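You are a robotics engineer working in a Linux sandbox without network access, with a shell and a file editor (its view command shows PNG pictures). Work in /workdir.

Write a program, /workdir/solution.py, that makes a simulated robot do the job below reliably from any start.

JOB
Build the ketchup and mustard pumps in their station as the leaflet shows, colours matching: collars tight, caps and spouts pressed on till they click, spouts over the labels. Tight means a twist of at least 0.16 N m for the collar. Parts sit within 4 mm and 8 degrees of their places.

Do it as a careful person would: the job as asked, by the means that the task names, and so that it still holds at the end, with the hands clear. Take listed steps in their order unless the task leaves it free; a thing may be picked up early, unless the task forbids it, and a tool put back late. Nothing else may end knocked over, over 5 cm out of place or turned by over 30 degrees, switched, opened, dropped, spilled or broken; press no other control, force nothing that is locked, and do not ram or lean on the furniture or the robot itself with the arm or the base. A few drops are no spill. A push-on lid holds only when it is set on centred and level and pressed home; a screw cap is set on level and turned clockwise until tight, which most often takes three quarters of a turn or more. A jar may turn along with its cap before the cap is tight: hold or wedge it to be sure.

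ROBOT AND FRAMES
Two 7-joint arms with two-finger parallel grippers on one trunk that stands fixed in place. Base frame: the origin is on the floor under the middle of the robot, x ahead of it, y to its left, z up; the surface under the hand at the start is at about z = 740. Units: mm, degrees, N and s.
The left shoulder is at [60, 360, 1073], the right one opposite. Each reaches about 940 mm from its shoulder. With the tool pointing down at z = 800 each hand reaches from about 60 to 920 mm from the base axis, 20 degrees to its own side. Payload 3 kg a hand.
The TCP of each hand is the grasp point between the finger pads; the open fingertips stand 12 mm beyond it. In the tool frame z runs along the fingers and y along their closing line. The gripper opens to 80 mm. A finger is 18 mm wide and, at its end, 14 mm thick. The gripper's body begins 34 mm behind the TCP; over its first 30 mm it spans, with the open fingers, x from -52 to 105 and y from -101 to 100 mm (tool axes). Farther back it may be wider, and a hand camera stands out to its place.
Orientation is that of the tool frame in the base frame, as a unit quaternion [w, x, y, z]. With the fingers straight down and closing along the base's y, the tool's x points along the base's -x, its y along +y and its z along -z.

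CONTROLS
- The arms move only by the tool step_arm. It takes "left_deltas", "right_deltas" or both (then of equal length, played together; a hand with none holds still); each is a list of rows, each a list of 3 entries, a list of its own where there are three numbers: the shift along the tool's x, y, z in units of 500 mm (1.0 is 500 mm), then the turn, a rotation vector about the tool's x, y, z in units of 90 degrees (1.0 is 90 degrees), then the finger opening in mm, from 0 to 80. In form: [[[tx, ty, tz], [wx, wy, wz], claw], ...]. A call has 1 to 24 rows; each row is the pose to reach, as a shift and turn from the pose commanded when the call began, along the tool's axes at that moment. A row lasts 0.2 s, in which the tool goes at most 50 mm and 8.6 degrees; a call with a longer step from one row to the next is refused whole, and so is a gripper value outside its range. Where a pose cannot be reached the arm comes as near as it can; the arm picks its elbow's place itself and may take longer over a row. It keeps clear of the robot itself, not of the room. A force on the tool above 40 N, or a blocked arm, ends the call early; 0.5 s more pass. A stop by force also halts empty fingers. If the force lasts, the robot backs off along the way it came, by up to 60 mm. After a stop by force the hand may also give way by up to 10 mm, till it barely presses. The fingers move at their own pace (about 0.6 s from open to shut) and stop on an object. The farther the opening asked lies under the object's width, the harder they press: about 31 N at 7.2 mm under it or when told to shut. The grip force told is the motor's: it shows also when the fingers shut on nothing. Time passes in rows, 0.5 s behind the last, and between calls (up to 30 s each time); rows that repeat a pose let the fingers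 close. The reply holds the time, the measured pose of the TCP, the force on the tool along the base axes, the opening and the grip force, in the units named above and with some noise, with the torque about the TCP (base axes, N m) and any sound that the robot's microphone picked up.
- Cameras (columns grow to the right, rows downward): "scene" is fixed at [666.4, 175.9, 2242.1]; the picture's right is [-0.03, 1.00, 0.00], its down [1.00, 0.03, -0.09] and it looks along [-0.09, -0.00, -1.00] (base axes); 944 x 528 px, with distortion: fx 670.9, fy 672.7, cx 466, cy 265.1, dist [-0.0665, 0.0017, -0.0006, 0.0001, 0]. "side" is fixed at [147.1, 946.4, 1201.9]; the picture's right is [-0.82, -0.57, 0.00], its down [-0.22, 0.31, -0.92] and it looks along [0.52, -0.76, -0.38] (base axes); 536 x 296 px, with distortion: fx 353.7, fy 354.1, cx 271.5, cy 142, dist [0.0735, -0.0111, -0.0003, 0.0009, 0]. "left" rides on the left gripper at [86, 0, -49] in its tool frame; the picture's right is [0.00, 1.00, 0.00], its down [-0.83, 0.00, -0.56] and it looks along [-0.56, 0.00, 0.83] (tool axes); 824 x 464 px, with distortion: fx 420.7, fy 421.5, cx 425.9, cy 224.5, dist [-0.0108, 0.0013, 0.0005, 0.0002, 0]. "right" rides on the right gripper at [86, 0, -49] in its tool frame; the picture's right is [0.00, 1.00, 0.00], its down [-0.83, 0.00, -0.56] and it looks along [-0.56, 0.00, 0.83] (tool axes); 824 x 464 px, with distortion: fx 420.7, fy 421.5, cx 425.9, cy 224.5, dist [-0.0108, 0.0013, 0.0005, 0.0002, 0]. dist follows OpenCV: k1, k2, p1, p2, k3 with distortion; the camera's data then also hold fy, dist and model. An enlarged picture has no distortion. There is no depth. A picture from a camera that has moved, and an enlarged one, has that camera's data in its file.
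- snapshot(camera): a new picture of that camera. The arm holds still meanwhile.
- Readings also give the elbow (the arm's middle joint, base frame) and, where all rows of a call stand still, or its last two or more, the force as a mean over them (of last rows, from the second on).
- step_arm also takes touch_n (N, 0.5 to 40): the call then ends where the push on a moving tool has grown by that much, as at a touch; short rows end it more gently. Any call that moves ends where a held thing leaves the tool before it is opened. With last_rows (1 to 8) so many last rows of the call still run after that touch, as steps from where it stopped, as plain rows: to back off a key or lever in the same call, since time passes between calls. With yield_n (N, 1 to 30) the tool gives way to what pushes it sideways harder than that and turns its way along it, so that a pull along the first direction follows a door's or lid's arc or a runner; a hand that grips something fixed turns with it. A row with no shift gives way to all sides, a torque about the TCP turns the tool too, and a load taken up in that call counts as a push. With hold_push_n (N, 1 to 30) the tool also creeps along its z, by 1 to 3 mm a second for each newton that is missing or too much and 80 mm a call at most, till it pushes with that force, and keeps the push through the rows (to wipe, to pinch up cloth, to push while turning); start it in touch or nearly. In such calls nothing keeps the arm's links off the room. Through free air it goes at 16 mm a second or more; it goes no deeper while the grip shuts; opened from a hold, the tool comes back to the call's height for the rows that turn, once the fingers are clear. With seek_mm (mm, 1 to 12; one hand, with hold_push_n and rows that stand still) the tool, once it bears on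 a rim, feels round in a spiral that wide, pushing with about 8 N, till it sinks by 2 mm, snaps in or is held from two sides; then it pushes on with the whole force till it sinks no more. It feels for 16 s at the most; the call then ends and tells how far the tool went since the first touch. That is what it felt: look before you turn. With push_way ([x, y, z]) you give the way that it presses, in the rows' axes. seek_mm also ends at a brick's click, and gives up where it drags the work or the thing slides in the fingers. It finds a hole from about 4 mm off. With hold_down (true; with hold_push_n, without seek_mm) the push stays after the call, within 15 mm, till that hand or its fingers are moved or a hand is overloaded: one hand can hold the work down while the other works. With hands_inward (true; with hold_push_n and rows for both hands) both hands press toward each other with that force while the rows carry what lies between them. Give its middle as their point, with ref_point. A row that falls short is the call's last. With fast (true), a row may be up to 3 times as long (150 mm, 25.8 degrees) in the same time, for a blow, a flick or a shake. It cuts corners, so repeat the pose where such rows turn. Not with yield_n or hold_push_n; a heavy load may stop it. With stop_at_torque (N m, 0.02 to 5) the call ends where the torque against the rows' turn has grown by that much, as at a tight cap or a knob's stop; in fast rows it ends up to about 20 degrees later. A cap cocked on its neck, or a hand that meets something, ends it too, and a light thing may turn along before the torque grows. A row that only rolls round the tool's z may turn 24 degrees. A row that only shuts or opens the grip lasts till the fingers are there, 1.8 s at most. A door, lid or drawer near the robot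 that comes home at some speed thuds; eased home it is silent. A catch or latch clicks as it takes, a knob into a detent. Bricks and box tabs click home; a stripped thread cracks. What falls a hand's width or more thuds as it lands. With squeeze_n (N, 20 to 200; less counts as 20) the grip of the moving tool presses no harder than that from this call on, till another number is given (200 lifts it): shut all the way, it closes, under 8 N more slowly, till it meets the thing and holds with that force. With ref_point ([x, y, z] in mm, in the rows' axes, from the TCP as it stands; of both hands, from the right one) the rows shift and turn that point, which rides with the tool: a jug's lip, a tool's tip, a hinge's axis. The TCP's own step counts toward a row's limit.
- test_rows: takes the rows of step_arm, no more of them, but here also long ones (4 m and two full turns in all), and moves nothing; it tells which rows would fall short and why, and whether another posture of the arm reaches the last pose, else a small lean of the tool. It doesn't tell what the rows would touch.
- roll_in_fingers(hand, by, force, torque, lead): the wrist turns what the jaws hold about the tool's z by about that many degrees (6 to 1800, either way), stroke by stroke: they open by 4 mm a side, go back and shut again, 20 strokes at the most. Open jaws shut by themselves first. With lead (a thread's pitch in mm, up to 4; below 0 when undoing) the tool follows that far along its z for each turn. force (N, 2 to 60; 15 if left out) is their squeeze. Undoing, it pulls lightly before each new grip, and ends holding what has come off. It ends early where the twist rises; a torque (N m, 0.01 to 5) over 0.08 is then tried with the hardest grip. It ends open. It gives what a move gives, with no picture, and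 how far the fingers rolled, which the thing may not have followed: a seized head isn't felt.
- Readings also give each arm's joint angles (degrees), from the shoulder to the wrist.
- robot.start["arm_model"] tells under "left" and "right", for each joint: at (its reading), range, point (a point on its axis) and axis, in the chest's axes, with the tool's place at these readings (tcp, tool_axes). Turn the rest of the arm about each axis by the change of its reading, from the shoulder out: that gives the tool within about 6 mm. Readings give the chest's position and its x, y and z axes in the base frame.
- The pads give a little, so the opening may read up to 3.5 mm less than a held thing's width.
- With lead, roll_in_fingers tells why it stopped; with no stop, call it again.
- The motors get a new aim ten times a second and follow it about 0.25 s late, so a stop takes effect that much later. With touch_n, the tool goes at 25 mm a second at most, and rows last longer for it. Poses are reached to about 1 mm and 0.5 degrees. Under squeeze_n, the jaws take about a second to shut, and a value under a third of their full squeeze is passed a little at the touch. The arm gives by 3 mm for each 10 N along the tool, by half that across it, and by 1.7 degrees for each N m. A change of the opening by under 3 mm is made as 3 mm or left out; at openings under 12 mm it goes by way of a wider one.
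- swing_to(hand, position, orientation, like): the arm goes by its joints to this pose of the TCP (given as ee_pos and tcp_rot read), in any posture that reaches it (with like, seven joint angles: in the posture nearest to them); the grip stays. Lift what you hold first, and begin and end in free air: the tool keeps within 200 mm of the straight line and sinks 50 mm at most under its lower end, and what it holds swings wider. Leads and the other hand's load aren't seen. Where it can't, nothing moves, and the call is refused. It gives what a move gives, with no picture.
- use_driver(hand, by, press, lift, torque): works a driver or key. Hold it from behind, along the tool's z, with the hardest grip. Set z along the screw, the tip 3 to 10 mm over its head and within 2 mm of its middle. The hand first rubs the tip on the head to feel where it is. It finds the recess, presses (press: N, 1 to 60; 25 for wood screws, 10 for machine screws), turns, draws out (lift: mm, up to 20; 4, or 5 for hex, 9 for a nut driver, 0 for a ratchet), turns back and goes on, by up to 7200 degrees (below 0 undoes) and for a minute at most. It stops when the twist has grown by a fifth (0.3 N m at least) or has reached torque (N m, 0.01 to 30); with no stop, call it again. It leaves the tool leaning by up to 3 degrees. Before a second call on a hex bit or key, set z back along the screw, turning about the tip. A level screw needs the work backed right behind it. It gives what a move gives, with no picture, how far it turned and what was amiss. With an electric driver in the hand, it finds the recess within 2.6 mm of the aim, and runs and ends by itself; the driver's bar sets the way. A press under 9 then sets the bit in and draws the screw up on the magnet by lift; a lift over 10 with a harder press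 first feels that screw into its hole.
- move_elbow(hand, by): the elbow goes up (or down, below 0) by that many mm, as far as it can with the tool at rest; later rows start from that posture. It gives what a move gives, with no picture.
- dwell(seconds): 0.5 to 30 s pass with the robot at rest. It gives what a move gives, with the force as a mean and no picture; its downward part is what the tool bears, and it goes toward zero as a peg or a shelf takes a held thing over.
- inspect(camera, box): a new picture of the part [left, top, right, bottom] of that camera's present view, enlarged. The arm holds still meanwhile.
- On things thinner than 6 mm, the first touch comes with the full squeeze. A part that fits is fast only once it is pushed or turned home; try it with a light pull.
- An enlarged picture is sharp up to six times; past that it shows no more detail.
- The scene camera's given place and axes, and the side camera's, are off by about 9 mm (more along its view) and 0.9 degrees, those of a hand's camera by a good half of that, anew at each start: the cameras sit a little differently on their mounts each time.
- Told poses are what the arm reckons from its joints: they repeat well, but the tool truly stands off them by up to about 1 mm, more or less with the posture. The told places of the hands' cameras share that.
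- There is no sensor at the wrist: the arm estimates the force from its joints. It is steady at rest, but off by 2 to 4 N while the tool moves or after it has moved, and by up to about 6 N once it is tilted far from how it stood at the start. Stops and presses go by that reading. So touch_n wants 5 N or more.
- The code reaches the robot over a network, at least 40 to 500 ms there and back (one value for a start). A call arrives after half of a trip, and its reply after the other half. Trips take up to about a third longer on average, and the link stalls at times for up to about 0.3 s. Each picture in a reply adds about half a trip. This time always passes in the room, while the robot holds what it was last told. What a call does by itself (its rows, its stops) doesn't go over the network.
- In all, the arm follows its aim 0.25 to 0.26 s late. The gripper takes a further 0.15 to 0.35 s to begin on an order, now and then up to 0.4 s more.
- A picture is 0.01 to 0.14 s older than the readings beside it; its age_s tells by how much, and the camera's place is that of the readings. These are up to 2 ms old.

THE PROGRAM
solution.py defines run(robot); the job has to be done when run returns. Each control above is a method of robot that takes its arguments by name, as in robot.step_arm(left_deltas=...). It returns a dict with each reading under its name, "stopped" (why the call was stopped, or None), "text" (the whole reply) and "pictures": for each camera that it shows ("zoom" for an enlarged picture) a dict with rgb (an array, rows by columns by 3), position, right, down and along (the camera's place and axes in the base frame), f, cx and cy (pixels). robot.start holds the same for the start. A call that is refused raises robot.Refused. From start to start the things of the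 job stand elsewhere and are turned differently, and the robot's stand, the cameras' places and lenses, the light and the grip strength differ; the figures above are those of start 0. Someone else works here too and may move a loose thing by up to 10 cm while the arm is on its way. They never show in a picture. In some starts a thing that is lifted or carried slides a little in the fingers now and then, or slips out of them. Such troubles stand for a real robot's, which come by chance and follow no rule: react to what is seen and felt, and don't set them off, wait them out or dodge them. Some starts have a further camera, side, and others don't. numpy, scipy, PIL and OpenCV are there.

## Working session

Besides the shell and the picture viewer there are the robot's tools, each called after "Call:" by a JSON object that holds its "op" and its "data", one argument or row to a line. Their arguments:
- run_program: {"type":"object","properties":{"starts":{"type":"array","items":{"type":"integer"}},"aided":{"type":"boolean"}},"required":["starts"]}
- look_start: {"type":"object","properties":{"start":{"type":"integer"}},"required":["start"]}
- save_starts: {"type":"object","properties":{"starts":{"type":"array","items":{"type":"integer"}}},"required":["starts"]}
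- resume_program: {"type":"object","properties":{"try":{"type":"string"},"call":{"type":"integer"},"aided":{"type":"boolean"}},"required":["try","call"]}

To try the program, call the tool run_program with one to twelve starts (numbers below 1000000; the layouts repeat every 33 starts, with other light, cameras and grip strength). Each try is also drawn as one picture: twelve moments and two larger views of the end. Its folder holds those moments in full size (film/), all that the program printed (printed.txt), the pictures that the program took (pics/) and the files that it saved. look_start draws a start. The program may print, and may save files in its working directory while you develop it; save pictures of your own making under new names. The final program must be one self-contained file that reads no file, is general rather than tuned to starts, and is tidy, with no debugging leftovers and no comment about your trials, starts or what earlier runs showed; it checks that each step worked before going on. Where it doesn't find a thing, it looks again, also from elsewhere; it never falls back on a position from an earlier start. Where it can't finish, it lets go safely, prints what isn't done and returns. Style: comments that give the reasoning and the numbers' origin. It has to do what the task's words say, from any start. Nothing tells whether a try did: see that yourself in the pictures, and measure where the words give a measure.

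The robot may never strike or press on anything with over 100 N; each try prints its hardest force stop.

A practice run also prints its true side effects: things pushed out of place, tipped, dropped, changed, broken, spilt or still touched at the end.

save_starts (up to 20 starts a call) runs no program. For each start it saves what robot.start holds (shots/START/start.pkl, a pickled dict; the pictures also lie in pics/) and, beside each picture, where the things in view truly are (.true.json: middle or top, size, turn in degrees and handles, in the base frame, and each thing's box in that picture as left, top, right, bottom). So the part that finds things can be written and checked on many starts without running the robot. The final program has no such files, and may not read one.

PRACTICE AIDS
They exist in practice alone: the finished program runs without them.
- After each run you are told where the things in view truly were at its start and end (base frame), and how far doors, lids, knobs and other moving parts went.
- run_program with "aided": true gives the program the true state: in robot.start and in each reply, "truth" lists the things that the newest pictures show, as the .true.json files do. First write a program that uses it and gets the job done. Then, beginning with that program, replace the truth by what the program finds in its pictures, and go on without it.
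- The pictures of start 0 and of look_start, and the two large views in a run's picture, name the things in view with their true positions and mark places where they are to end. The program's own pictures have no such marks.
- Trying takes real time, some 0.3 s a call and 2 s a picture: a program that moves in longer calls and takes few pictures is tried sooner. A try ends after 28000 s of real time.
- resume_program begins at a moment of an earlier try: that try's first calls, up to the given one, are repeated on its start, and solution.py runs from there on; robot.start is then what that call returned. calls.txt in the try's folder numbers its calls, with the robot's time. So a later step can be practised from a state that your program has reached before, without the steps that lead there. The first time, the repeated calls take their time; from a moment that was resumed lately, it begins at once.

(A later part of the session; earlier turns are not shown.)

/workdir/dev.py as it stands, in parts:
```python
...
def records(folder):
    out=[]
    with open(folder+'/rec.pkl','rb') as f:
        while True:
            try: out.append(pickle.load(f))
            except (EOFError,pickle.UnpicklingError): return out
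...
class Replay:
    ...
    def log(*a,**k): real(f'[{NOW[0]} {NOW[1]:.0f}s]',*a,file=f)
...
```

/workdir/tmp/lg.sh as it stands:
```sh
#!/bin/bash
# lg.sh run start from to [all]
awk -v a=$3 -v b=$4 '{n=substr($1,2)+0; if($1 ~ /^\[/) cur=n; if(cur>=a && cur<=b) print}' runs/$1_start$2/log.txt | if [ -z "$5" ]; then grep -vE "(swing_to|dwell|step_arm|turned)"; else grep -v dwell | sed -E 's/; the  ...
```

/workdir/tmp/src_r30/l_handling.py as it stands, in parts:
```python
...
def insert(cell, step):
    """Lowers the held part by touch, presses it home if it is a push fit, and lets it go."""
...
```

View /workdir/tmp/m.png

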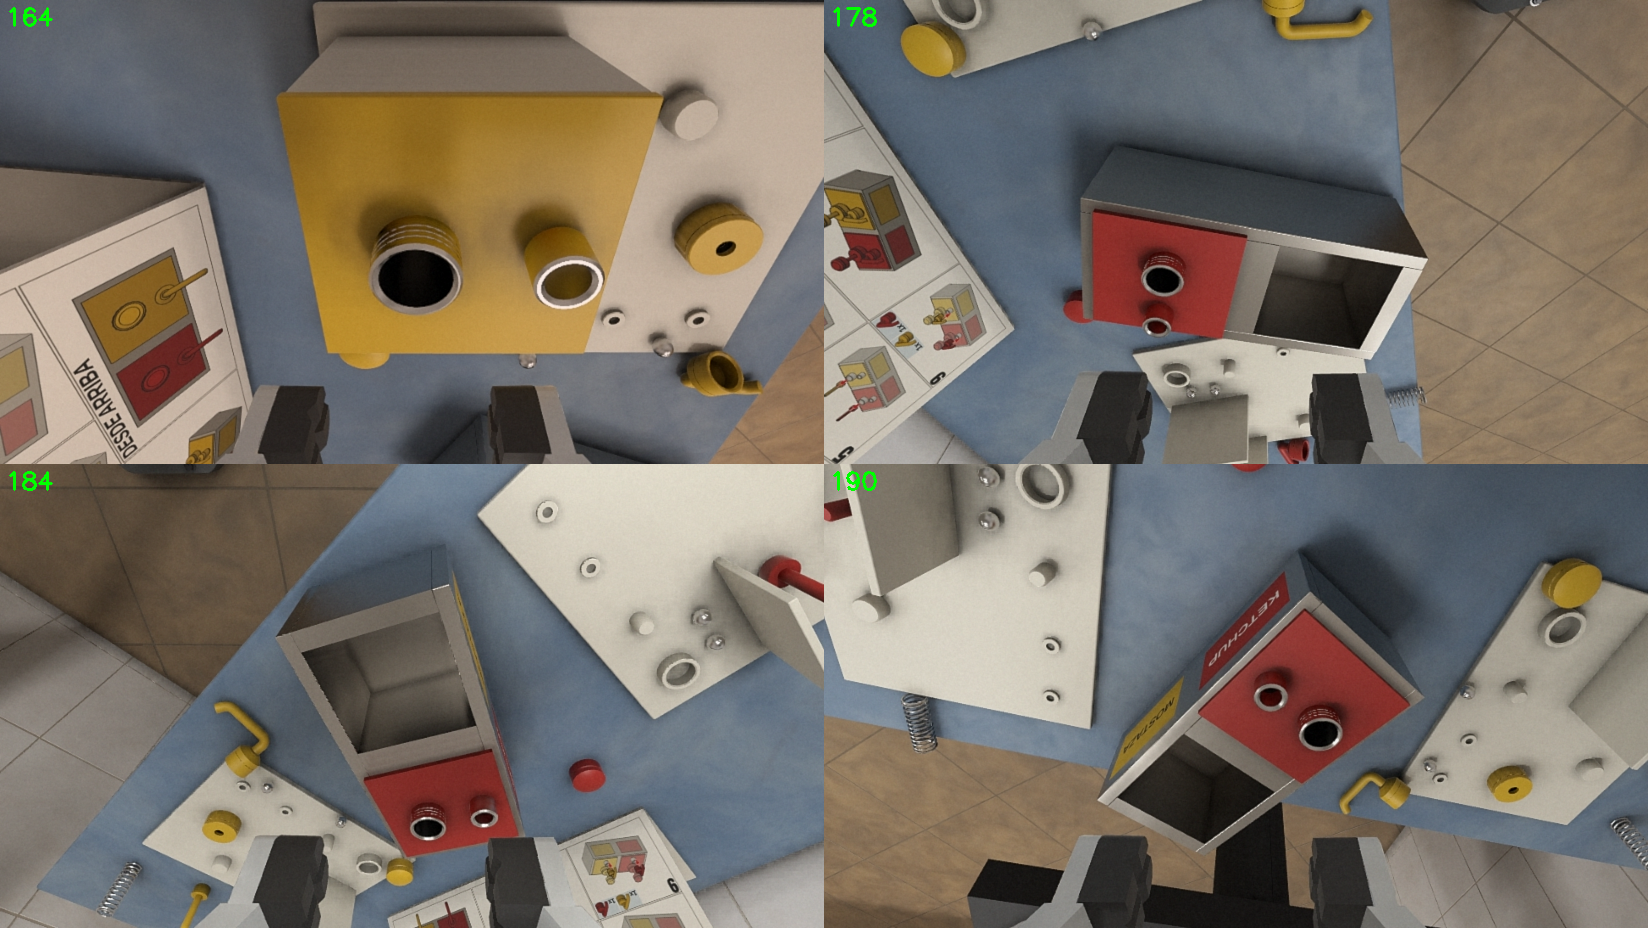

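View /workdir/runs/030_start8/film/07_386s.png

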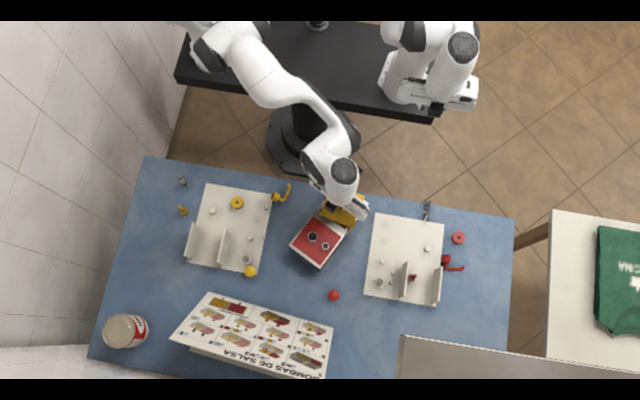

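```bash
cd /workdir && python - <<'EOF'
import sys; sys.path.insert(0,'/workdir')
import dev
rec=dev.records('/workdir/runs/030_start8')
for k in (170,171,172,173,198,199,200):
    r=rec[k][2]
    print(k,r['right_joint angles'],r['right_elbow'],r['right_tcp_rot'],[(t['name'],t['centre'],t.get('yaw'),t.get('tilt')) for t in r.get('truth',[]) if 'body' in t['name'] or 'station' in t['name']])
print(rec[171][2]['text'])
EOF
```

```text
170 [39.9, 46.6, 10.9, 66.9, -8.6, 67.5, 77.9] [269.0, -165.1, 1231.0] [0.0, 0.234, 0.972, -0.003] [('sauce station', [645.0, 178.0, 787.0], 153.0, 0), ('pump body', [704.0, 149.0, 806.0], 153.0, 0), ('pump body', [583.0, 208.0, 896.0], 160.0, 1)]
171 [38.9, 52.4, 12.0, 69.3, -10.6, 59.4, 78.3] [282.8, -158.9, 1202.0] [-0.002, 0.23, 0.973, 0.001] [('sauce station', [645.0, 178.0, 787.0], 153.0, 0), ('pump body', [704.0, 149.0, 806.0], 153.0, 0), ('pump body', [583.0, 209.0, 816.0], 161.0, 0)]
172 [38.9, 52.2, 11.9, 69.6, -10.6, 59.2, 78.3] [282.1, -158.9, 1202.9] [-0.002, 0.23, 0.973, 0.001] [('sauce station', [645.0, 178.0, 787.0], 153.0, 0), ('pump body', [704.0, 149.0, 806.0], 153.0, 0), ('pump body', [582.0, 209.0, 816.0], 161.0, 0)]
173 [38.8, 51.9, 11.6, 71.6, -8.5, 54.2, 81.3] [281.9, -159.9, 1205.1] [-0.004, 0.264, 0.964, 0.034] [('sauce station', [645.0, 178.0, 787.0], 153.0, 0), ('pump body', [704.0, 149.0, 806.0], 153.0, 0), ('pump body', [582.0, 222.0, 815.0], 163.0, 6)]
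198 [38.9, 52.0, 11.9, 69.6, -10.8, 59.3, 78.6] [282.0, -159.2, 1204.0] [0.0, 0.231, 0.973, 0.001] [('sauce station', [645.0, 178.0, 787.0], 153.0, 0), ('pump body', [704.0, 149.0, 806.0], 153.0, 0), ('pump body', [580.0, 210.0, 816.0], 168.0, 1)]
199 [38.9, 51.9, 11.8, 69.7, -10.8, 59.4, 78.5] [282.0, -159.2, 1204.0] [0.0, 0.231, 0.973, 0.0] [('sauce station', [645.0, 178.0, 787.0], 153.0, 0), ('pump body', [704.0, 149.0, 806.0], 153.0, 0), ('pump body', [580.0, 210.0, 816.0], 168.0, 1)]
200 [39.1, 52.0, 11.5, 69.6, -10.0, 59.2, 77.8] [282.0, -159.2, 1204.0] [-0.003, 0.228, 0.974, 0.003] [('sauce station', [645.0, 178.0, 787.0], 153.0, 0), ('pump body', [704.0, 149.0, 806.0], 153.0, 0), ('pump body', [580.0, 211.0, 816.0], 168.0, 1)]
time: 325.0
left_ee_pos: [339.7, 400.2, 1120.3]
left_tcp_rot: [0.001, -0.002, 1.0, 0.001]
left_force: [0.8, 1.8, -0.4]
left_ft_torque: [-0.38, 0.06, 0.03]
left_finger_gap: 38.7
left_finger_force: 0.0
left_joint angles: [-20.9, -52.9, 10.0, 154.8, 8.1, 77.7, -16.3]
left_elbow: [-124.9, 274.1, 1328.1]
right_ee_pos: [578.1, 193.6, 869.1]
right_tcp_rot: [-0.002, 0.23, 0.973, 0.001]
right_force: [3.3, -3.0, 1.9]
right_ft_torque: [0.32, 0.33, 0.11]
right_finger_gap: 30.7
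right_finger_force: 33.7
right_joint angles: [38.9, 52.4, 12.0, 69.3, -10.6, 59.4, 78.3]
right_elbow: [282.8, -158.9, 1202.0]
right joints allow a turn about the tool's z of: [50.0, -300.0]
chest position: [-0.0, 0.1, 1073.2]
chest axes: [[1.0, 0.0, 0.0], [0.0, 1.0, 0.0], [0.0, 0.0, 1.0]]
stopped in row 3 (right hand): the force on the tool changed by as much as was asked; the commanded pose now lies on the row's line, as far along as the tool got
```

```bash
cd /workdir && W=170 tmp/lg.sh 030 9 300 400 all | grep -v swing_to | head -110
```

```text
[300 501s] left [684.5 174.9 879.6] F [-0.9 -4.   0.6] M [48. -1.  9.] gap 49.6 
[301 502s] left [684.  174.9 934.8] F [ 0.  -3.5  1. ] M [18.  5. -4.] gap 49.6 
[303 503s] PLACED red collar   ERR [ 1.1 -0.5 -0.1] tilt 0/0
[303 503s] SCREW left 120 lean 30 [-7.4  4.3 12.7] 3.1
[304 510s] left [ 683.6  175.1 1040.1] F [-0.3 -3.4 -0.6] M [26. -6. -2.] gap 49.6 
[306 513s] left [702.4 205.5 912.8] F [ 0.8 -2.   1.3] M [  9.  13. -21.] gap 49.6 
[308 514s] pump red [667.5 176.4 839.6] 0.86 moved [ 0.3  0.1 -0.3] 0.0 ERR [ 0.5 -0.6  0.1] tilt 0/0 yaw -93/-93.0
[309 517s] left [688.5 182.2 865.5] F [ 3.4 -2.  -0.9] M [ 30.  48. -24.] gap 49.6 
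[310 519s] left [688.3 183.2 865.6] F [ 0.1 -1.1 -0.2] M [ 27.  41. -27.] gap 41.0 
[311 523s] left [687.7 169.4 864.8] F [-7.7  4.   0.1] M [34. 43.  6.] gap 41.0 
[311 523s] turned 119 119 0
[312 530s] left [688.9 181.8 863.3] F [-5.   2.9 -1.6] M [ -9.  20. -19.] gap 40.6 
[313 534s] left [688.9 170.3 862.8] F [-4.5  5.  -0.8] M [28. 26.  7.] gap 40.6 
[313 534s] turned 119 239 0
[314 540s] left [688.6 180.7 864.3] F [-3.8 -0.2  1.7] M [ 14.  49. -16.] gap 40.2 
[315 544s] left [689.9 171.8 863.8] F [-1.9 11.   2.4] M [-8. 51. 22.] gap 40.0 
[315 544s] turned 120 358 0
[316 550s] left [688.6 178.3 861.7] F [ 1.4 -2.5 -1. ] M [ 12.  10. -25.] gap 41.3 
[317 555s] left [690.5 174.4 861. ] F [ 0.2 11.3 -0.8] M [28. 18.  2.] gap 41.3 
[317 555s] turned 120 478 0
[318 561s] left [687.8 177.  861.1] F [-0.5 -2.9 -1.2] M [ 28.  -1. -13.] gap 40.8 
[319 565s] left [690.5 176.  860.9] F [ 1.1 11.6 -0.3] M [40. 27. -4.] gap 40.8 
[319 565s] turned 120 598 0
[320 571s] left [687.  175.3 860.5] F [ 0.6  0.  -0.2] M [36. 18. -3.] gap 40.5 
[321 575s] left [691.1 175.8 860.5] F [ 5.  14.2  2.9] M [ 32.  35. -23.] gap 40.5 
[321 575s] turned 120 718 0
[322 582s] left [688.3 175.3 858.7] F [ 6.3 -0.6  0.4] M [ 28.  26. -25.] gap 40.2 
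[323 589s] left [688.7 174.7 858.1] F [ 6.7 12.5 -0.9] M [54.  9.  9.] gap 40.2 
[323 589s] turned 119 837 0
[324 595s] left [687.8 175.3 857.7] F [ 5.1 -0.5 -3.1] M [-5. 37. -9.] gap 40.2 
[325 600s] left [689.4 175.1 857.5] F [ 5.4 10.3 -1.2] M [51. 36. -9.] gap 40.2 
[325 600s] turned 120 957 0
[326 606s] left [687.7 175.7 857.8] F [ 3.2 -1.9 -1.4] M [ 15.  14. -16.] gap 40.3 
[327 612s] left [689.6 175.  856.7] F [ 5.1 11.2  1. ] M [33. 32. -8.] gap 40.3 
[327 612s] turned 119 1076 0
[328 618s] left [687.4 175.6 855.6] F [ 1.7 -4.1  0.5] M [ 20.  21. -35.] gap 40.3 
[329 624s] left [690.  175.9 855.1] F [-2.9 -0.9 -1.4] M [12. 11. -6.] gap 40.3 STOP 16 (left hand): the torque grew by the amount asked
[329 624s] turned 83 1159 1
[330 629s] left [690.5 181.5 856.6] F [ 2.7 -3.9 -0.1] M [ 1. 22.  0.] gap 41.0 
[331 634s] left [689.7 171.9 855.8] F [ 6.4  2.8 -1.3] M [ 30.  14. -16.] gap 40.8 
[331 634s] turned 121 1280 0
[332 640s] left [688.4 179.8 857.6] F [ 6.6 -3.7 -1.4] M [ 0. 29. -2.] gap 40.3 
[333 645s] left [689.4 173.5 856.1] F [ 3.2  8.7 -0.3] M [39. -7.  7.] gap 40.2 
[333 645s] turned 120 1400 0
[334 652s] left [687.3 177.6 855.9] F [ 3.4 -4.2  0.5] M [ 20.   8. -11.] gap 41.0 
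[335 658s] left [688.5 174.1 855.5] F [ 1.5  9.8 -0.8] M [ 29. -16.   1.] gap 40.6 
[335 658s] turned 120 1520 0
[336 664s] left [687.1 177.2 856.8] F [ 0.6 -2.5 -0.7] M [ 15.  22. -13.] gap 41.0 
[337 669s] left [691.1 175.  856. ] F [ 1.4 11.6  0.2] M [53. 19. 14.] gap 41.0 
[337 669s] turned 119 1639 0
[338 675s] left [688.5 176.5 857.1] F [ 4.7 -0.6 -0.6] M [ 33.  13. -21.] gap 40.5 
[339 680s] left [690.5 175.8 856.6] F [ 2.6 15.5  1.2] M [26. 21. -6.] gap 40.3 
[339 680s] turned 119 1759 0
[340 686s] left [685.2 175.5 856.6] F [ 3.   0.6 -2.2] M [  8.  61. -12.] gap 40.6 
[341 691s] left [691.3 173.2 855.5] F [ 6.5 13.3 -0.9] M [29. 33. 40.] gap 40.3 
[341 691s] turned 119 1878 0
[342 698s] left [688.6 176.3 857.6] F [ 8.7 -1.2 -1.4] M [ -1.  27. -25.] gap 41.0 
[343 703s] left [688.5 172.5 855.8] F [4.5 7.8 2.4] M [ 33.  38. -14.] gap 41.0 
[343 703s] turned 120 1998 0
[343 703s] PRINT red pump's collar: the collar doesn't run down its thread
[344 705s] left [688.5 172.5 855.8] F [-0.4 -1.7 -0.4] M [ 20.  38. -16.] gap 49.0 
[345 706s] left [704.  131.9 924.4] F [-0.4 -0.4 -2.6] M [15. 18.  2.] gap 49.0 
[346 707s] left [ 647.5  159.2 1039.7] F [-1.  -0.6 -0.9] M [37. 11.  1.] gap 49.0 
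[346 707s] SCREW left 80 lean 30 [-1.5  8.4 12.7] 3.6
[348 718s] left [720.  179.9 912.2] F [ 0.2 -3.  -0.5] M [ 27.  27. -25.] gap 49.0 
[350 719s] pump red [672.3 175.  839.4] 0.86 moved [ 4.8 -1.4 -0.2] 2.5 ERR [ 1.3  0.1 -0.1] tilt 0/0 yaw -95/-95.0
[351 722s] left [697.5 173.9 864.5] F [ 0.6 -2.5 -0.2] M [36. 24. -9.] gap 49.0 
[352 724s] left [697.6 175.4 864.4] F [ 0.5 -0.6  0.6] M [ 40.  19. -21.] gap 40.6 
[353 726s] left [691.  164.8 863.9] F [ 1.3  1.1 -0.7] M [27. -6. -7.] gap 40.6 
[353 726s] turned 80 158 0
[354 731s] left [697.6 175.1 863.7] F [ 1.2  2.5 -2. ] M [ 4. 53. -3.] gap 40.3 
[355 734s] left [691.7 165.6 862.9] F [-1.5  2.2  0.6] M [29. 14. -4.] gap 40.3 
[355 734s] turned 80 238 0
[356 739s] left [697.5 174.9 863.2] F [ 1.8  3.5 -0.8] M [ 25.  10. -12.] gap 39.8 
[357 742s] left [691.5 166.4 862.5] F [1.  5.1 0.3] M [38. 13. -2.] gap 39.8 
[357 742s] turned 80 319 0
[358 747s] left [698.1 174.5 862.4] F [ 2.   7.  -1.3] M [ 10.  35. -13.] gap 39.8 
[359 750s] left [690.9 163.9 862. ] F [ 1.   4.5 -1.3] M [33.  7. -6.] gap 39.8 
[359 750s] turned 80 399 0
[360 755s] left [697.9 174.3 861.9] F [3.2 5.1 2.1] M [ 9. 17. -7.] gap 40.2 
[361 758s] left [691.8 164.9 861.6] F [ 2.1  5.2 -0.1] M [23. 12. 18.] gap 40.2 
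[361 758s] turned 79 478 0
[362 763s] left [697.  173.8 861. ] F [-0.2  1.6 -1.3] M [ 16.  22. -11.] gap 40.8 
[363 765s] left [698.7 170.7 861.1] F [ 1.4 -1.9  0.6] M [ 0. 32.  5.] gap 40.2 STOP 4 (left hand): the torque grew by the amount asked
[363 765s] turned 23 501 1
[364 768s] left [697.3 174.3 861. ] F [ 1.8 -1.2 -0.8] M [ 12.  35. -13.] gap 40.2 
[365 769s] left [698.5 175.  861.1] F [ 3.8 -2.3 -1.6] M [ 14.  46. -23.] gap 40.5 STOP 2 (left hand): the torque grew by the amount asked
[365 769s] turned 3 504 2
[365 769s] PRINT red pump's collar: the collar doesn't run down its thread
[366 770s] left [698.3 174.3 860.9] F [ 3.7 -2.7 -2.2] M [ 13.  51. -16.] gap 49.4 
[367 772s] left [728.3 175.8 915.4] F [ 1.4 -3.2 -1.4] M [12. 40. -8.] gap 49.4  left hand out of reach, approached as far as the arm can: row 3 (row 3: the arm is stretc
[368 772s] left [728.6 175.7 917.4] F [ 2.1 -2.1 -1.4] M [17. 47.  1.] gap 49.4  left hand out of reach, approached as far as the arm can: row 1 (row 1: the arm is stretc
[369 773s] left [726.4 176.  934.2] F [ 3.  -0.2 -0.3] M [ 2. 53. -2.] gap 49.4  left hand out of reach, approached as far as the arm can: row 1 (row 1: the arm is stretc
[370 775s] left [ 636.4  197.7 1038.7] F [ 1.4 -1.2 -1.8] M [ 7. 45. -5.] gap 49.4 
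[370 775s] SCREW left 80 lean 30 [ 5.5 -6.5 12.7] 3.6
[372 788s] left [660.1 153.1 909. ] F [-3.1 -1.8  1.2] M [  8. -15.  16.] gap 49.4 
[374 789s] pump red [673.2 174.4 839.2] 0.87 moved [ 0.9 -0.6 -0.2] 0.9 ERR [ 0.2 -0.6 -0.3] tilt 0/0 yaw -94/-94.0
[375 792s] left [682.9 168.3 860.8] F [-1.1 -1.3  1.5] M [ 6. 21.  5.] gap 49.4 
[376 793s] left [682.9 168.4 860.8] F [-1.   1.3  1.7] M [10. 15. -2.] gap 40.3 
[377 794s] left [682.2 170.1 860.8] F [ 0.4 -1.2  0.7] M [-3. 28.  9.] gap 40.8 STOP 3 (left hand): the torque grew by the amount asked
[377 794s] turned 5 509 1
[378 797s] left [682.6 168.  860.9] F [-0.9 -0.7  0.1] M [-5. -6.  0.] gap 40.3 
[379 799s] left [682.  170.8 860.6] F [ 1.1 -2.4  0.6] M [38. 31.  4.] gap 40.6 STOP 3 (left hand): the torque grew by the amount asked
[379 799s] turned 16 525 2
[379 799s] PRINT red pump's collar: the collar doesn't run down its thread
[380 800s] left [682.  170.8 860.6] F [ 0.6 -2.2  0.6] M [39. 33.  8.] gap 49.4 
[381 801s] left [644.6 158.3 928.9] F [ 0.6 -1.7 -0.6] M [27. 17. 21.] gap 49.4 
[382 803s] left [ 644.1  157.7 1040.7] F [-2.6 -1.9  1.2] M [ 12. -10.  -5.] gap 49.4 
[382 803s] SCREW left 80 lean 30 [ 5.5 -6.5 12.7] 4.6
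[384 814s] left [660.4 151.7 908.9] F [-1.3 -3.4 -0.9] M [28. -4.  9.] gap 49.4 
```

```bash
cd /workdir && cat > tmp/tr.py <<'EOF'
import sys; sys.path.insert(0,'/workdir')
import dev,numpy as np
f,a,b,name=sys.argv[1],int(sys.argv[2]),int(sys.argv[3]),sys.argv[4]; near=np.array(eval(sys.argv[5])) if len(sys.argv)>5 else None
rec=dev.records('/workdir/runs/'+f); last=None; out=[]
for k in range(a,min(b+1,len(rec))):
    r=rec[k][2]
    if isinstance(r,str): continue
    C=[t for t in r.get('truth',[]) if name in t['name']]
    if near is not None and C: C=[min(C,key=lambda t:np.linalg.norm(t['centre'][:len(near)]-near))]
    s=' '.join(f"{[int(v) for v in t['centre']]} y{t.get('yaw')} t{t.get('tilt')}" for t in C)
    if s and s!=last: out.append(f'{k}:{s}'); last=s
print(' | '.join(out))
EOF
python tmp/tr.py 030_start9 300 400 collar 685,175; python tmp/tr.py 030_start9 300 720 station; grep -n "turned\|SCREW" runs/030_start9/log.txt | tail -32 | cut -d']' -f2 | tr '\n' ';'; tail -30 runs/030_start9/printed.txt
```

```text
300:[683, 176, 861] y27.0 t0 | 310:[684, 176, 861] y28.0 t0 | 311:[684, 176, 860] y-91.0 t0 | 312:[685, 176, 860] y-87.0 t0 | 313:[685, 176, 860] y154.0 t1 | 314:[686, 176, 860] y-141.0 t0 | 315:[687, 176, 859] y100.0 t0 | 316:[687, 176, 859] y-150.0 t0 | 317:[689, 176, 859] y90.0 t0 | 318:[687, 176, 859] y-161.0 t0 | 319:[690, 176, 859] y79.0 t1 | 320:[688, 176, 860] y-167.0 t0 | 321:[692, 174, 860] y73.0 t1 | 322:[688, 175, 860] y162.0 t1 | 323:[689, 174, 859] y42.0 t1 | 324:[688, 175, 859] y132.0 t0 | 325:[689, 174, 859] y12.0 t1 | 326:[687, 175, 859] y100.0 t0 | 327:[689, 174, 858] y-19.0 t0 | 328:[687, 175, 859] y74.0 t0 | 329:[690, 175, 858] y-9.0 t0 | 330:[688, 177, 858] y-10.0 t0 | 331:[688, 175, 858] y-130.0 t0 | 332:[687, 177, 858] y-78.0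 t1 | 333:[688, 175, 857] y162.0 t0 | 334:[686, 176, 858] y-118.0 t0 | 335:[687, 175, 857] y127.0 t1 | 336:[687, 176, 857] y-128.0 t0 | 337:[690, 175, 857] y112.0 t0 | 338:[688, 176, 857] y-143.0 t0 | 339:[690, 175, 857] y98.0 t1 | 340:[686, 176, 858] y-142.0 t1 | 341:[692, 172, 857] y101.0 t0 | 342:[687, 174, 857] y-179.0 t1 | 343:[687, 174, 856] y61.0 t0 | 352:[688, 174, 856] y61.0 t0 | 353:[688, 174, 855] y-19.0 t0 | 354:[689, 174, 855] y-19.0 t0 | 355:[689, 174, 855] y-99.0 t0 | 356:[689, 173, 855] y-99.0 t0 | 357:[689, 173, 854] y-179.0 t0 | 358:[688, 173, 854] y-165.0 t0 | 359:[688, 173, 854] y116.0 t0 | 360:[688, 173, 854] y115.0 t0 | 361:[689, 173, 853] y36.0 t0 | 362:[690, 173, 853] y36.0 t0 | 363:[689, 173, 853] y24.0 t0 | 365:[689, 174, 853] y27.0 t0 | 376:[690, 173, 853] y26.0 t0 | 377:[689, 174, 853] y28.0 t0 | 378:[690, 173, 853] y27.0 t0 | 379:[689, 173, 853] y25.0 t0 | 388:[690, 173, 853] y24.0 t0 | 389:[690, 173, 853] y28.0 t0 | 390:[691, 173, 853] y28.0 t0 | 391:[690, 173, 853] y29.0 t0 | 392:[690, 172, 853] y29.0 t0
300:[664, 112, 787] y-93.0 t0 | 312:[665, 112, 787] y-93.0 t0 | 315:[666, 112, 787] y-94.0 t0 | 317:[667, 112, 787] y-94.0 t0 | 319:[668, 113, 787] y-95.0 t0 | 320:[667, 112, 787] y-94.0 t0 | 321:[669, 111, 787] y-96.0 t0 | 322:[668, 111, 787] y-95.0 t0 | 323:[667, 111, 787] y-95.0 t0 | 330:[667, 112, 787] y-95.0 t0 | 334:[667, 112, 787] y-94.0 t0 | 337:[668, 112, 787] y-95.0 t0 | 340:[665, 113, 787] y-94.0 t0 | 341:[669, 109, 787] y-97.0 t0 | 342:[666, 111, 787] y-95.0 t0 | 354:[666, 110, 787] y-95.0 t0 | 358:[667, 110, 787] y-95.0 t0 | 360:[667, 110, 787] y-96.0 t0 | 362:[667, 109, 787] y-96.0 t0 | 365:[667, 110, 787] y-96.0 t0 | 389:[668, 109, 787] y-96.0 t0 | 402:[669, 110, 787] y-97.0 t0 | 703:[669, 109, 787] y-97.0 t0
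 turned 80 399 0; turned 79 478 0; turned 23 501 1; turned 3 504 2; SCREW left 80 lean 30 [ 5.5 -6.5 12.7; turned 5 509 1; turned 16 525 2; SCREW left 80 lean 30 [ 5.5 -6.5 12.7; turned 3 528 1; turned 8 536 2; SCREW right 40 lean 45 [ 1.  -2.7 18.3; turned 40 576 1; turned 12 588 2; SCREWED  ERR [-6.8  0.2 -1.2; SCREW left 80 lean 30 [ 5.5 -6.5 12.7; turned 80 80 0; turned 81 161 0; turned 80 242 0; turned 80 322 0; turned 80 402 0; turned 81 483 0; turned 81 563 0; turned 81 644 0; turned 80 724 0; turned 80 804 0; turned 80 884 0; turned 80 964 0; turned 81 1045 0; SCREW left 60 lean 30 [-8.   2.9 12.7; turned 41 1087 1; turned 2 1088 2; SCREWED  ERR [ 1.6 -0.7 -0.9;red pump's collar: the collar doesn't run down its thread
red pump's collar: the collar doesn't run down its thread
red pump's collar: the collar doesn't run down its thread
red pump's collar: the collar doesn't run down its thread
yellow pump's collar: the left arm met something
red pump's cap: the left arm met something
red pump's cap: the red cap slipped out of the left hand
Both pumps are built.
```

```bash
cd /workdir && W=230 tmp/lg.sh 030 9 455 495 all | grep -v swing_to | head -40; python tmp/tr.py 030_start9 450 470 collar 685,45;  python tmp/tr.py 030_start9 470 495 cap; echo; W=230 tmp/lg.sh 030 7 450 462 all | grep -v swing_to; python tmp/tr.py 030_start7 420 480 station;  python tmp/tr.py 030_start7 420 480 collar; echo;  W=230 tmp/lg.sh 030 12 203 214 all
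```

```text
[455 998s] left [671.5  47.7 858.6] F [ 2.4 -3.8  4.3] M [-2.  8.  2.] gap 40.5 
[455 998s] turned 80 884 0
[456 1003s] left [671.6  39.1 855.4] F [-0.1 -0.2  0.7] M [-7. 11. 10.] gap 41.1 
[457 1008s] left [672.2  48.4 855.5] F [-1.2 -1.9 -2.4] M [7. 3. 7.] gap 41.1 
[457 1008s] turned 80 964 0
[458 1013s] left [670.2  38.  858.4] F [-1.8 -1.6  0. ] M [14. -5. 13.] gap 40.3 
[459 1018s] left [672.4  48.4 858.1] F [-1.3 -3.6  7. ] M [ 28. -22.  10.] gap 40.3 
[459 1018s] turned 81 1045 0
[460 1022s] left [670.4  38.5 854.9] F [-2.6 -1.   1.5] M [  0.  -4. -14.] gap 49.3 STOP 12 (left hand): the force on the tool passed its limit at 40 N (the readings are from after the stop)
[460 1022s] PRINT yellow pump's collar: the left arm met something
[461 1022s] left [670.2  38.7 854.9] F [-2.9 -1.7  0.5] M [ 10.  -4. -12.] gap 57.3  stops so far: 1, the hardest at 40 N
[462 1024s] left [636.4  18.7 924. ] F [ 1.7 -1.2  0. ] M [ 0. 39.  8.] gap 57.3  stops so far: 1, the hardest at 40 N
[463 1025s] left [ 636.5   19.3 1040. ] F [ 0.2 -1.7 -0.8] M [25. 15. 12.] gap 57.3  stops so far: 1, the hardest at 40 N
[463 1025s] SCREW left 60 lean 30 [-8.   2.9 12.7] 4.1
[465 1038s] left [693.6  74.2 904.3] F [ 1.1 -2.7  0.1] M [ -1.  26. -21.] gap 49.3  stops so far: 1, the hardest at 40 N
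[467 1039s] pump yellow [662.7  43.3 839.1] 0.86 moved [ 1.7 -1.4  0.1] 0.0 ERR [ 0.8  0.3 -0.4] tilt 0/0 yaw -97/-97.0
[468 1042s] left [683.   49.1 856.6] F [ 1.9 -4.7 -1.6] M [34. 30. -7.] gap 49.3  stops so far: 1, the hardest at 40 N
[469 1044s] left [682.4  49.1 856.2] F [-1.7 -2.8 -0.5] M [22. 35. -9.] gap 40.5  stops so far: 1, the hardest at 40 N
[470 1048s] left [687.2  46.4 856.1] F [ 0.5 -2.4 -1.9] M [20. 44.  6.] gap 41.0 STOP 16 (left hand): the torque grew by the amount asked
[470 1048s] turned 41 1087 1
[471 1052s] left [682.5  49.6 855.3] F [-3.  -2.2 -0.3] M [33. 29. -6.] gap 39.8  stops so far: 1, the hardest at 40 N
[472 1053s] left [682.   50.1 855.4] F [-0.2 -2.1 -3. ] M [-10.  21. -15.] gap 40.2 STOP 3 (left hand): the torque grew by the amount asked
[472 1053s] turned 2 1088 2
[473 1054s] left [682.1  50.1 855.3] F [ 1.4 -2.5 -3. ] M [ -4.  23. -11.] gap 49.3  stops so far: 1, the hardest at 40 N
[474 1055s] left [695.6  74.4 902.2] F [ 0.6 -1.9 -1.2] M [  7.  34. -13.] gap 49.3  stops so far: 1, the hardest at 40 N
[476 1056s] SCREWED  ERR [ 1.6 -0.7 -0.9] tilt 0/0
[476 1056s] PICK red cap left cost 0.0 lean 0 rel 0 [ 0.  0. 13.] 36 0.8
[477 1058s] left [ 684.    78.2 1040.1] F [ 0.3 -3.2 -1.4] M [-1. 11. 21.] gap 49.3  stops so far: 1, the hardest at 40 N
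[479 1062s] left [498.7 195.5 808.5] F [-1.  -1.6 -0.4] M [21.  0. 14.] gap 45.1  stops so far: 1, the hardest at 40 N
[481 1064s] confirm red cap [499.2 195.5 739.4] 0.85 moved [ 0.2 -0.1  0.6] ERR [-0.2 -0.5  0.6] tilt 0/0
[482 1067s] left [498.8 195.4 752.3] F [ 0.4 -2.8 -2.4] M [ 5. 19.  8.] gap 45.1 STOP 2 (left hand): the force on the tool passed its limit at 40 N (the readings are from after the stop)
[482 1067s] PRINT red pump's cap: the left arm met something
[483 1068s] left [499.3 195.6 832.3] F [ 1.2 -2.2 -0.5] M [22. 11. -6.] gap 45.1  stops so far: 2, the hardest at 40 N
[484 1071s] left [ 500.2  194.8 1039.3] F [-1.4 -2.  -1.3] M [4. 4. 3.] gap 45.1  stops so far: 2, the hardest at 40 N
[484 1071s] PICK red cap left cost 0.2 lean 0 rel 0 [ 0.   0.  15.5] 36 0.8
[486 1074s] left [498.6 195.4 809.5] F [ 0.9 -2.  -0.9] M [13. 11.  6.] gap 45.1  stops so far: 2, the hardest at 40 N
[488 1075s] confirm red cap [499.2 195.3 739.1] 0.85 moved [-0.  -0.2  0.2] ERR [-0.2 -0.7  0.9] tilt 0/0
[489 1078s] left [499.3 195.2 753.9] F [-0.4 -2.1  0.8] M [ 6. -1.  7.] gap 45.1  stops so far: 2, the hardest at 40 N
[490 1079s] left [499.3 195.2 754. ] F [-0.4 -2.1  0.8] M [ 6. -2.  7.] gap 35.0  stops so far: 2, the hardest at 40 N
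[491 1082s] left [ 498.9  195.3 1040.6] F [-1.  -3.1 -1.5] M [33.  5. 10.] gap 35.0  stops so far: 2, the hardest at 40 N
450:[677, 42, 856] y35.0 t0 | 451:[676, 42, 856] y-45.0 t0 | 453:[676, 42, 855] y-125.0 t0 | 455:[676, 42, 855] y154.0 t0 | 456:[677, 42, 855] y155.0 t0 | 457:[676, 42, 854] y74.0 t0 | 458:[677, 42, 854] y74.0 t0 | 459:[677, 42, 853] y-6.0 t0 | 460:[678, 41, 853] y-5.0 t0 | 461:[678, 42, 853] y-5.0 t0 | 469:[678, 41, 853] y-6.0 t0 | 470:[677, 42, 853] y-41.0 t0
470:[499, 196, 751] y-8.0 t0 [495, 89, 751] y161.0 t0 | 490:[499, 195, 751] y-8.0 t0 [495, 89, 751] y161.0 t0 | 491:[498, 195, 1038] y-8.0 t0 [495, 89, 751] y161.0 t0 | 492:[585, 150, 754] y-4.0 t173 [495, 89, 751] y161.0 t0 | 493:[580, 156, 751] y-19.0 t180 [495, 89, 751] y161.0 t0

[450 832s] left [717.1  89.6 857.5] F [-0.4  3.  -3.4] M [-15.  14. -32.] gap 40.0 
[450 832s] turned 80 883 0
[451 837s] left [716.1  76.4 858.1] F [-1.  -0.7 -0.8] M [ 11. -32.  -6.] gap 40.5 
[452 842s] left [716.9  89.3 857.5] F [ 1.   1.7 -1.6] M [ 12.   9. -13.] gap 40.5 
[452 842s] turned 80 964 0
[453 847s] left [715.8  77.2 856.4] F [-1.8 -2.1  0. ] M [ 17. -22.   3.] gap 41.2 
[454 852s] left [717.3  89.2 856.1] F [-1.4  2.5 -4.3] M [ 6. -9. -6.] gap 41.2 
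[454 852s] turned 80 1044 0
[455 856s] left [715.9  76.5 856.9] F [ 0.4 -0.2 -0.1] M [-13. -22.   5.] gap 40.0 
[456 863s] left [718.   94.7 857.1] F [ 2.1  0.7 -1.3] M [ -4.  18. -23.] gap 37.0 STOP 22 (left hand): the torque grew by the amount asked
[456 863s] turned 78 1122 1
[457 868s] left [717.9  75.3 857.7] F [ 5.2 -5.3 -1.4] M [ -4. -36. -13.] gap 39.9 
[458 872s] left [709.9  88.4 855. ] F [ 1.2 -3.2 -2.7] M [18. -7. 12.] gap 15.5 STOP 16 (left hand): the force on the tool passed its limit at 40 N (the readings are from after the stop)
[458 872s] PRINT red pump's collar: the left arm met something
[459 873s] left [709.9  88.5 855. ] F [ 1.3 -0.9 -2.1] M [ 21. -15.  -9.] gap 23.5  stops so far: 1, the hardest at 40 N
[460 874s] left [672.3  97.3 923.7] F [ 1.1  0.7 -1.8] M [  1.   2. -15.] gap 23.5  stops so far: 1, the hardest at 40 N
[461 876s] left [ 671.5   97.2 1040.3] F [ 1.4 -0.2 -4.5] M [ -3. -15. -24.] gap 23.5  stops so far: 1, the hardest at 40 N
[461 876s] SCREW left 40 lean 45 [ 1.  -2.7 18.3] 4.6
420:[701, 20, 787] y-93.0 t0 | 433:[702, 19, 787] y-94.0 t0 | 438:[703, 19, 787] y-94.0 t0 | 456:[709, 18, 787] y-97.0 t0 | 457:[708, 19, 787] y-97.0 t0 | 458:[715, 21, 787] y-100.0 t0
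420:[721, 84, 861] y45.0 t0 [616, -186, 757] y119.0 t0 | 429:[722, 84, 861] y46.0 t0 [616, -186, 757] y119.0 t0 | 430:[722, 84, 860] y-35.0 t0 [616, -186, 757] y119.0 t0 | 431:[722, 83, 860] y-38.0 t0 [616, -186, 757] y119.0 t0 | 432:[722, 83, 860] y-118.0 t0 [616, -186, 757] y119.0 t0 | 433:[723, 83, 860] y-117.0 t0 [616, -186, 757] y119.0 t0 | 434:[723, 83, 859] y163.0 t0 [616, -186, 757] y119.0 t0 | 435:[724, 83, 859] y163.0 t0 [616, -186, 757] y119.0 t0 | 436:[724, 83, 859] y83.0 t0 [616, -186, 757] y119.0 t0 | 437:[724, 83, 858] y83.0 t0 [616, -186, 757] y119.0 t0 | 438:[724, 83, 858] y2.0 t0 [616, -186, 757] y119.0 t0 | 439:[724, 83, 858] y1.0 t0 [616, -186, 757] y119.0 t0 | 440:[724, 83, 857] y-80.0 t0 [616, -186, 757] y119.0 t0 | 441:[725, 83, 857] y-81.0 t0 [616, -186, 757] y119.0 t0 | 442:[725, 83, 857] y-161.0 t0 [616, -186, 757] y119.0 t0 | 444:[725, 83, 856] y119.0 t0 [616, -186, 757] y119.0 t0 | 446:[725, 83, 856] y39.0 t0 [616, -186, 757] y119.0 t0 | 447:[725, 83, 856] y38.0 t0 [616, -186, 757] y119.0 t0 | 448:[725, 83, 855] y-42.0 t0 [616, -186, 757] y119.0 t0 | 449:[724, 83, 855] y-41.0 t0 [616, -186, 757] y119.0 t0 | 450:[725, 83, 855] y-121.0 t0 [616, -186, 757] y119.0 t0 | 452:[725, 83, 854] y159.0 t0 [616, -186, 757] y119.0 t0 | 453:[724, 83, 854] y159.0 t0 [616, -186, 757] y119.0 t0 | 454:[725, 83, 854] y78.0 t0 [616, -186, 757] y119.0 t0 | 455:[724, 83, 853] y80.0 t0 [616, -186, 757] y119.0 t0 | 456:[733, 81, 853] y40.0 t0 [616, -186, 757] y119.0 t0 | 457:[730, 84, 854] y42.0 t1 [616, -186, 757] y119.0 t0 | 458:[742, 83, 853] y37.0 t0 [616, -186, 757] y119.0 t0 | 467:[741, 84, 853] y38.0 t0 [616, -186, 757] y119.0 t0 | 468:[741, 83, 853] y37.0 t0 [616, -186, 757] y119.0 t0 | 469:[741, 84, 853] y38.0 t0 [616, -186, 757] y119.0 t0 | 470:[742, 83, 853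] y37.0 t0 [616, -186, 757] y119.0 t0 | 471:[741, 84, 853] y38.0 t0 [616, -186, 757] y119.0 t0 | 472:[741, 84, 853] y39.0 t0 [616, -186, 757] y119.0 t0 | 474:[741, 83, 853] y37.0 t0 [616, -186, 757] y119.0 t0 | 475:[741, 84, 853] y38.0 t0 [616, -186, 757] y119.0 t0 | 476:[741, 83, 853] y37.0 t0 [616, -186, 757] y119.0 t0 | 477:[741, 84, 853] y38.0 t0 [616, -186, 757] y119.0 t0 | 478:[741, 83, 853] y37.0 t0 [616, -186, 757] y119.0 t0

[204 360s] PLACED steel ball heard: thud  ERR [ 2.1  0.3 -0.8] tilt 0/48
[204 360s] PICK steel ball right cost 2.1 lean 6 rel 6 [-4.5  1.2  8. ] 14 0.8
[205 362s] left [ 696.4   66.6 1039.1] F [ 1.4 -1.8  0.6] M [16. 10.  3.] gap 20.4 
[206 365s] left swing_to [ 340.   400.  1120.6] F [1.  0.8 2.2] M [ 4.  6. 10.] gap 20.4 
[207 368s] right swing_to [ 657.3 -228.1 1039.7] F [0.7 0.2 1.8] M [-9.  3.  3.] gap 40.0 
[208 370s] right [ 656.  -228.1  817.8] F [-0.3  1.8  1.4] M [-35.   7.   7.] gap 22.9 
[210 371s] confirm steel ball [ 656.4 -228.8  755. ] 0.5 moved [0.2 0.3 0. ] ERR [ 0.7 -0.6  0.1] tilt 0/1
[211 374s] right [ 654.8 -233.3  764. ] F [0.3 1.1 1.6] M [-33.   8.  11.] gap 22.9 STOP 2 (right hand): the force on the tool passed its limit at 40 N (the readings are from after the stop)
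[211 374s] PRINT yellow pump's barrel ball: the right arm met something
[212 376s] right [ 657.4 -225.9  843.3] F [-0.1  1.   1. ] M [-27.   4.  10.] gap 22.9  stops so far: 1, the hardest at 40 N
[213 378s] right [ 657.  -226.5 1039.8] F [0.8 0.7 0.6] M [-16.  -1.   6.] gap 22.9  stops so far: 1, the hardest at 40 N
[213 378s] PICK steel ball right cost 2.0 lean 6 rel 6 [-4.5  1.2  8. ] 14 0.8
[214 379s] right swing_to [ 656.9 -228.9 1040.3] F [0.6 2.3 1.5] M [-38.  -1.   5.] gap 22.9  stops so far: 1, the hardest at 40 N
```

```bash
cd /workdir && cat > tmp/scr.py <<'EOF'
import sys,re,glob; sys.path.insert(0,'/workdir')
import dev,numpy as np
for f in sorted(glob.glob(f'/workdir/runs/{sys.argv[1]}_start*')):
    L=open(f+'/log.txt').read().splitlines()
    if not any('SCREW' in l for l in L): continue
    rec=dev.records(f); out=[]
    def col(k,side):
        r=rec[k][2]; p=np.array(r[side+'_ee_pos']); C=[t for t in r.get('truth',[]) if 'collar' in t['name']]
        return min(C,key=lambda t:np.linalg.norm(t['centre']-p)) if C else None
    for l in L:
        m=re.match(r'\[(\d+) .*SCREW (\w+) (\d+) lean (\d+) (\[.*?\])',l)
        if m: side=m[2]; out.append(f'\n  {m[2][0]} {m[3]} l{m[4]} {m[5]}:'); first=None
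        m=re.match(r'\[(\d+) .*turned (\d+) (\d+) (\d)',l)
        if m:
            k=int(m[1]); a,b=col(k-1,side),col(k,side)
            if a and b:
                first=first or a; d=(a['yaw']-b['yaw']+60)%360-60
                if m[4]!='0' or abs(d-int(m[2]))>6: out.append(f"@{m[3]} hand {m[2]}/collar {d:.0f} z{b['centre'][2]:.0f} s{m[4]} gap{rec[k][2][side+'_finger_gap']} off{np.hypot(*(np.array(b['centre'])-first['centre'])[:2]):.0f};")
    print(f[-8:],'grip',rec[k][2][side+'_finger_force'],' '.join(out[:14]))
print(b)
EOF
python tmp/scr.py 030
```

```text
0_start0 grip 28.2 
  l 80 l45 [-1.1  0.9 18.2]: @1101 hand 57/collar 39 z853 s1 gap40.2 off1; @1105 hand 4/collar -1 z853 s2 gap40.9 off1; 
  l 80 l45 [-1.8  5.  14.3]: @1095 hand 54/collar 35 z853 s1 gap40.4 off1; @1117 hand 22/collar 1 z853 s2 gap40.1 off1;
_start12 grip 34.8 
  l 80 l30 [ 5.5 -6.5 12.7]: @1064 hand 20/collar 18 z853 s1 gap40.0 off1; @1084 hand 20/collar -1 z853 s2 gap40.0 off0; 
  r 80 l30 [ 5.5 -6.5 12.7]: @1028 hand 66/collar 66 z858 s1 gap40.3 off3; @1158 hand 50/collar 50 z858 s1 gap40.0 off2; @1279 hand 40/collar 40 z856 s1 gap41.1 off3; @1759 hand 80/collar 76 z853 s1 gap40.3 off3; @1782 hand 23/collar 0 z853 s2 gap40.3 off3;
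0_start2 grip 43.4 
  r 60 l45 [-1.4  2.4 18.3]: @1071 hand 53/collar 46 z853 s1 gap39.5 off1; @1076 hand 5/collar 1 z853 s2 gap40.6 off1; 
  l 80 l45 [-0.7  1.2 18.2]: @1078 hand 35/collar 28 z853 s1 gap40.2 off0; @1083 hand 5/collar 0 z853 s2 gap39.9 off1;
_start23 grip 29.3 
  r 40 l45 [-0.5  1.3 18.2]: @1084 hand 36/collar 31 z853 s1 gap40.0 off1; @1091 hand 7/collar 0 z853 s2 gap40.1 off0; 
  r 80 l45 [-0.7  1.2 18.2]: @1061 hand 21/collar 21 z853 s1 gap41.0 off0; @1079 hand 18/collar 6 z853 s2 gap40.3 off1;
0_start5 grip 30.6 
  r 80 l45 [-1.1  0.9 18.2]: @1094 hand 50/collar 37 z853 s1 gap40.5 off0; @1099 hand 5/collar -2 z853 s2 gap40.7 off1; 
  r 60 l45 [-0.7  1.2 18.2]: @1077 hand 57/collar 56 z853 s1 gap40.5 off1; @1097 hand 20/collar -2 z853 s2 gap40.0 off1;
0_start7 grip 26.1 
  l 80 l30 [ 5.5 -6.5 12.7]: @1122 hand 78/collar 40 z853 s1 gap37.0 off11; 
  l 40 l45 [ 1.  -2.7 18.3]: @1144 hand 21/collar 1 z853 s1 gap40.5 off1; @1184 hand 40/collar 1 z853 s0 gap40.7 off1; @1206 hand 22/collar -1 z853 s1 gap40.7 off0; @1246 hand 40/collar 2 z853 s0 gap40.7 off1; @1264 hand 18/collar 1 z853 s1 gap40.3 off1; @1287 hand 22/collar 1 z853 s2 gap40.5 off1; 
  r 80 l30 [ 5.5 -6.5 12.7]: @1086 hand 40/collar 35 z854 s1 gap40.5 off1; @1096 hand 10/collar 0 z853 s2 gap40.5 off1;
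0_start9 grip 38.1 
  l 120 l30 [-7.4  4.3 12.7]: @1159 hand 83/collar 83 z858 s1 gap40.3 off6; 
  l 80 l30 [-1.5  8.4 12.7]: @501 hand 23/collar 12 z853 s1 gap40.2 off1; @504 hand 3/collar -3 z853 s2 gap40.5 off1; 
  l 80 l30 [ 5.5 -6.5 12.7]: @509 hand 5/collar -2 z853 s1 gap40.8 off1; @525 hand 16/collar 2 z853 s2 gap40.6 off1; 
  l 80 l30 [ 5.5 -6.5 12.7]: @528 hand 3/collar -4 z853 s1 gap40.6 off0; @536 hand 8/collar -1 z853 s2 gap40.8 off0; 
  r 40 l45 [ 1.  -2.7 18.3]: @576 hand 40/collar 6 z853 s1 gap0.0 off4; @588 hand 12/collar 0 z853 s2 gap39.7 off3;
{'name': 'collar', 'centre': [678.0, 42.0, 853.0], 'size': [42.0, 42.0, 18.0], 'yaw': -40.0, 'tilt': 0, 'foot_top_z': [844.0, 862.0]}
```

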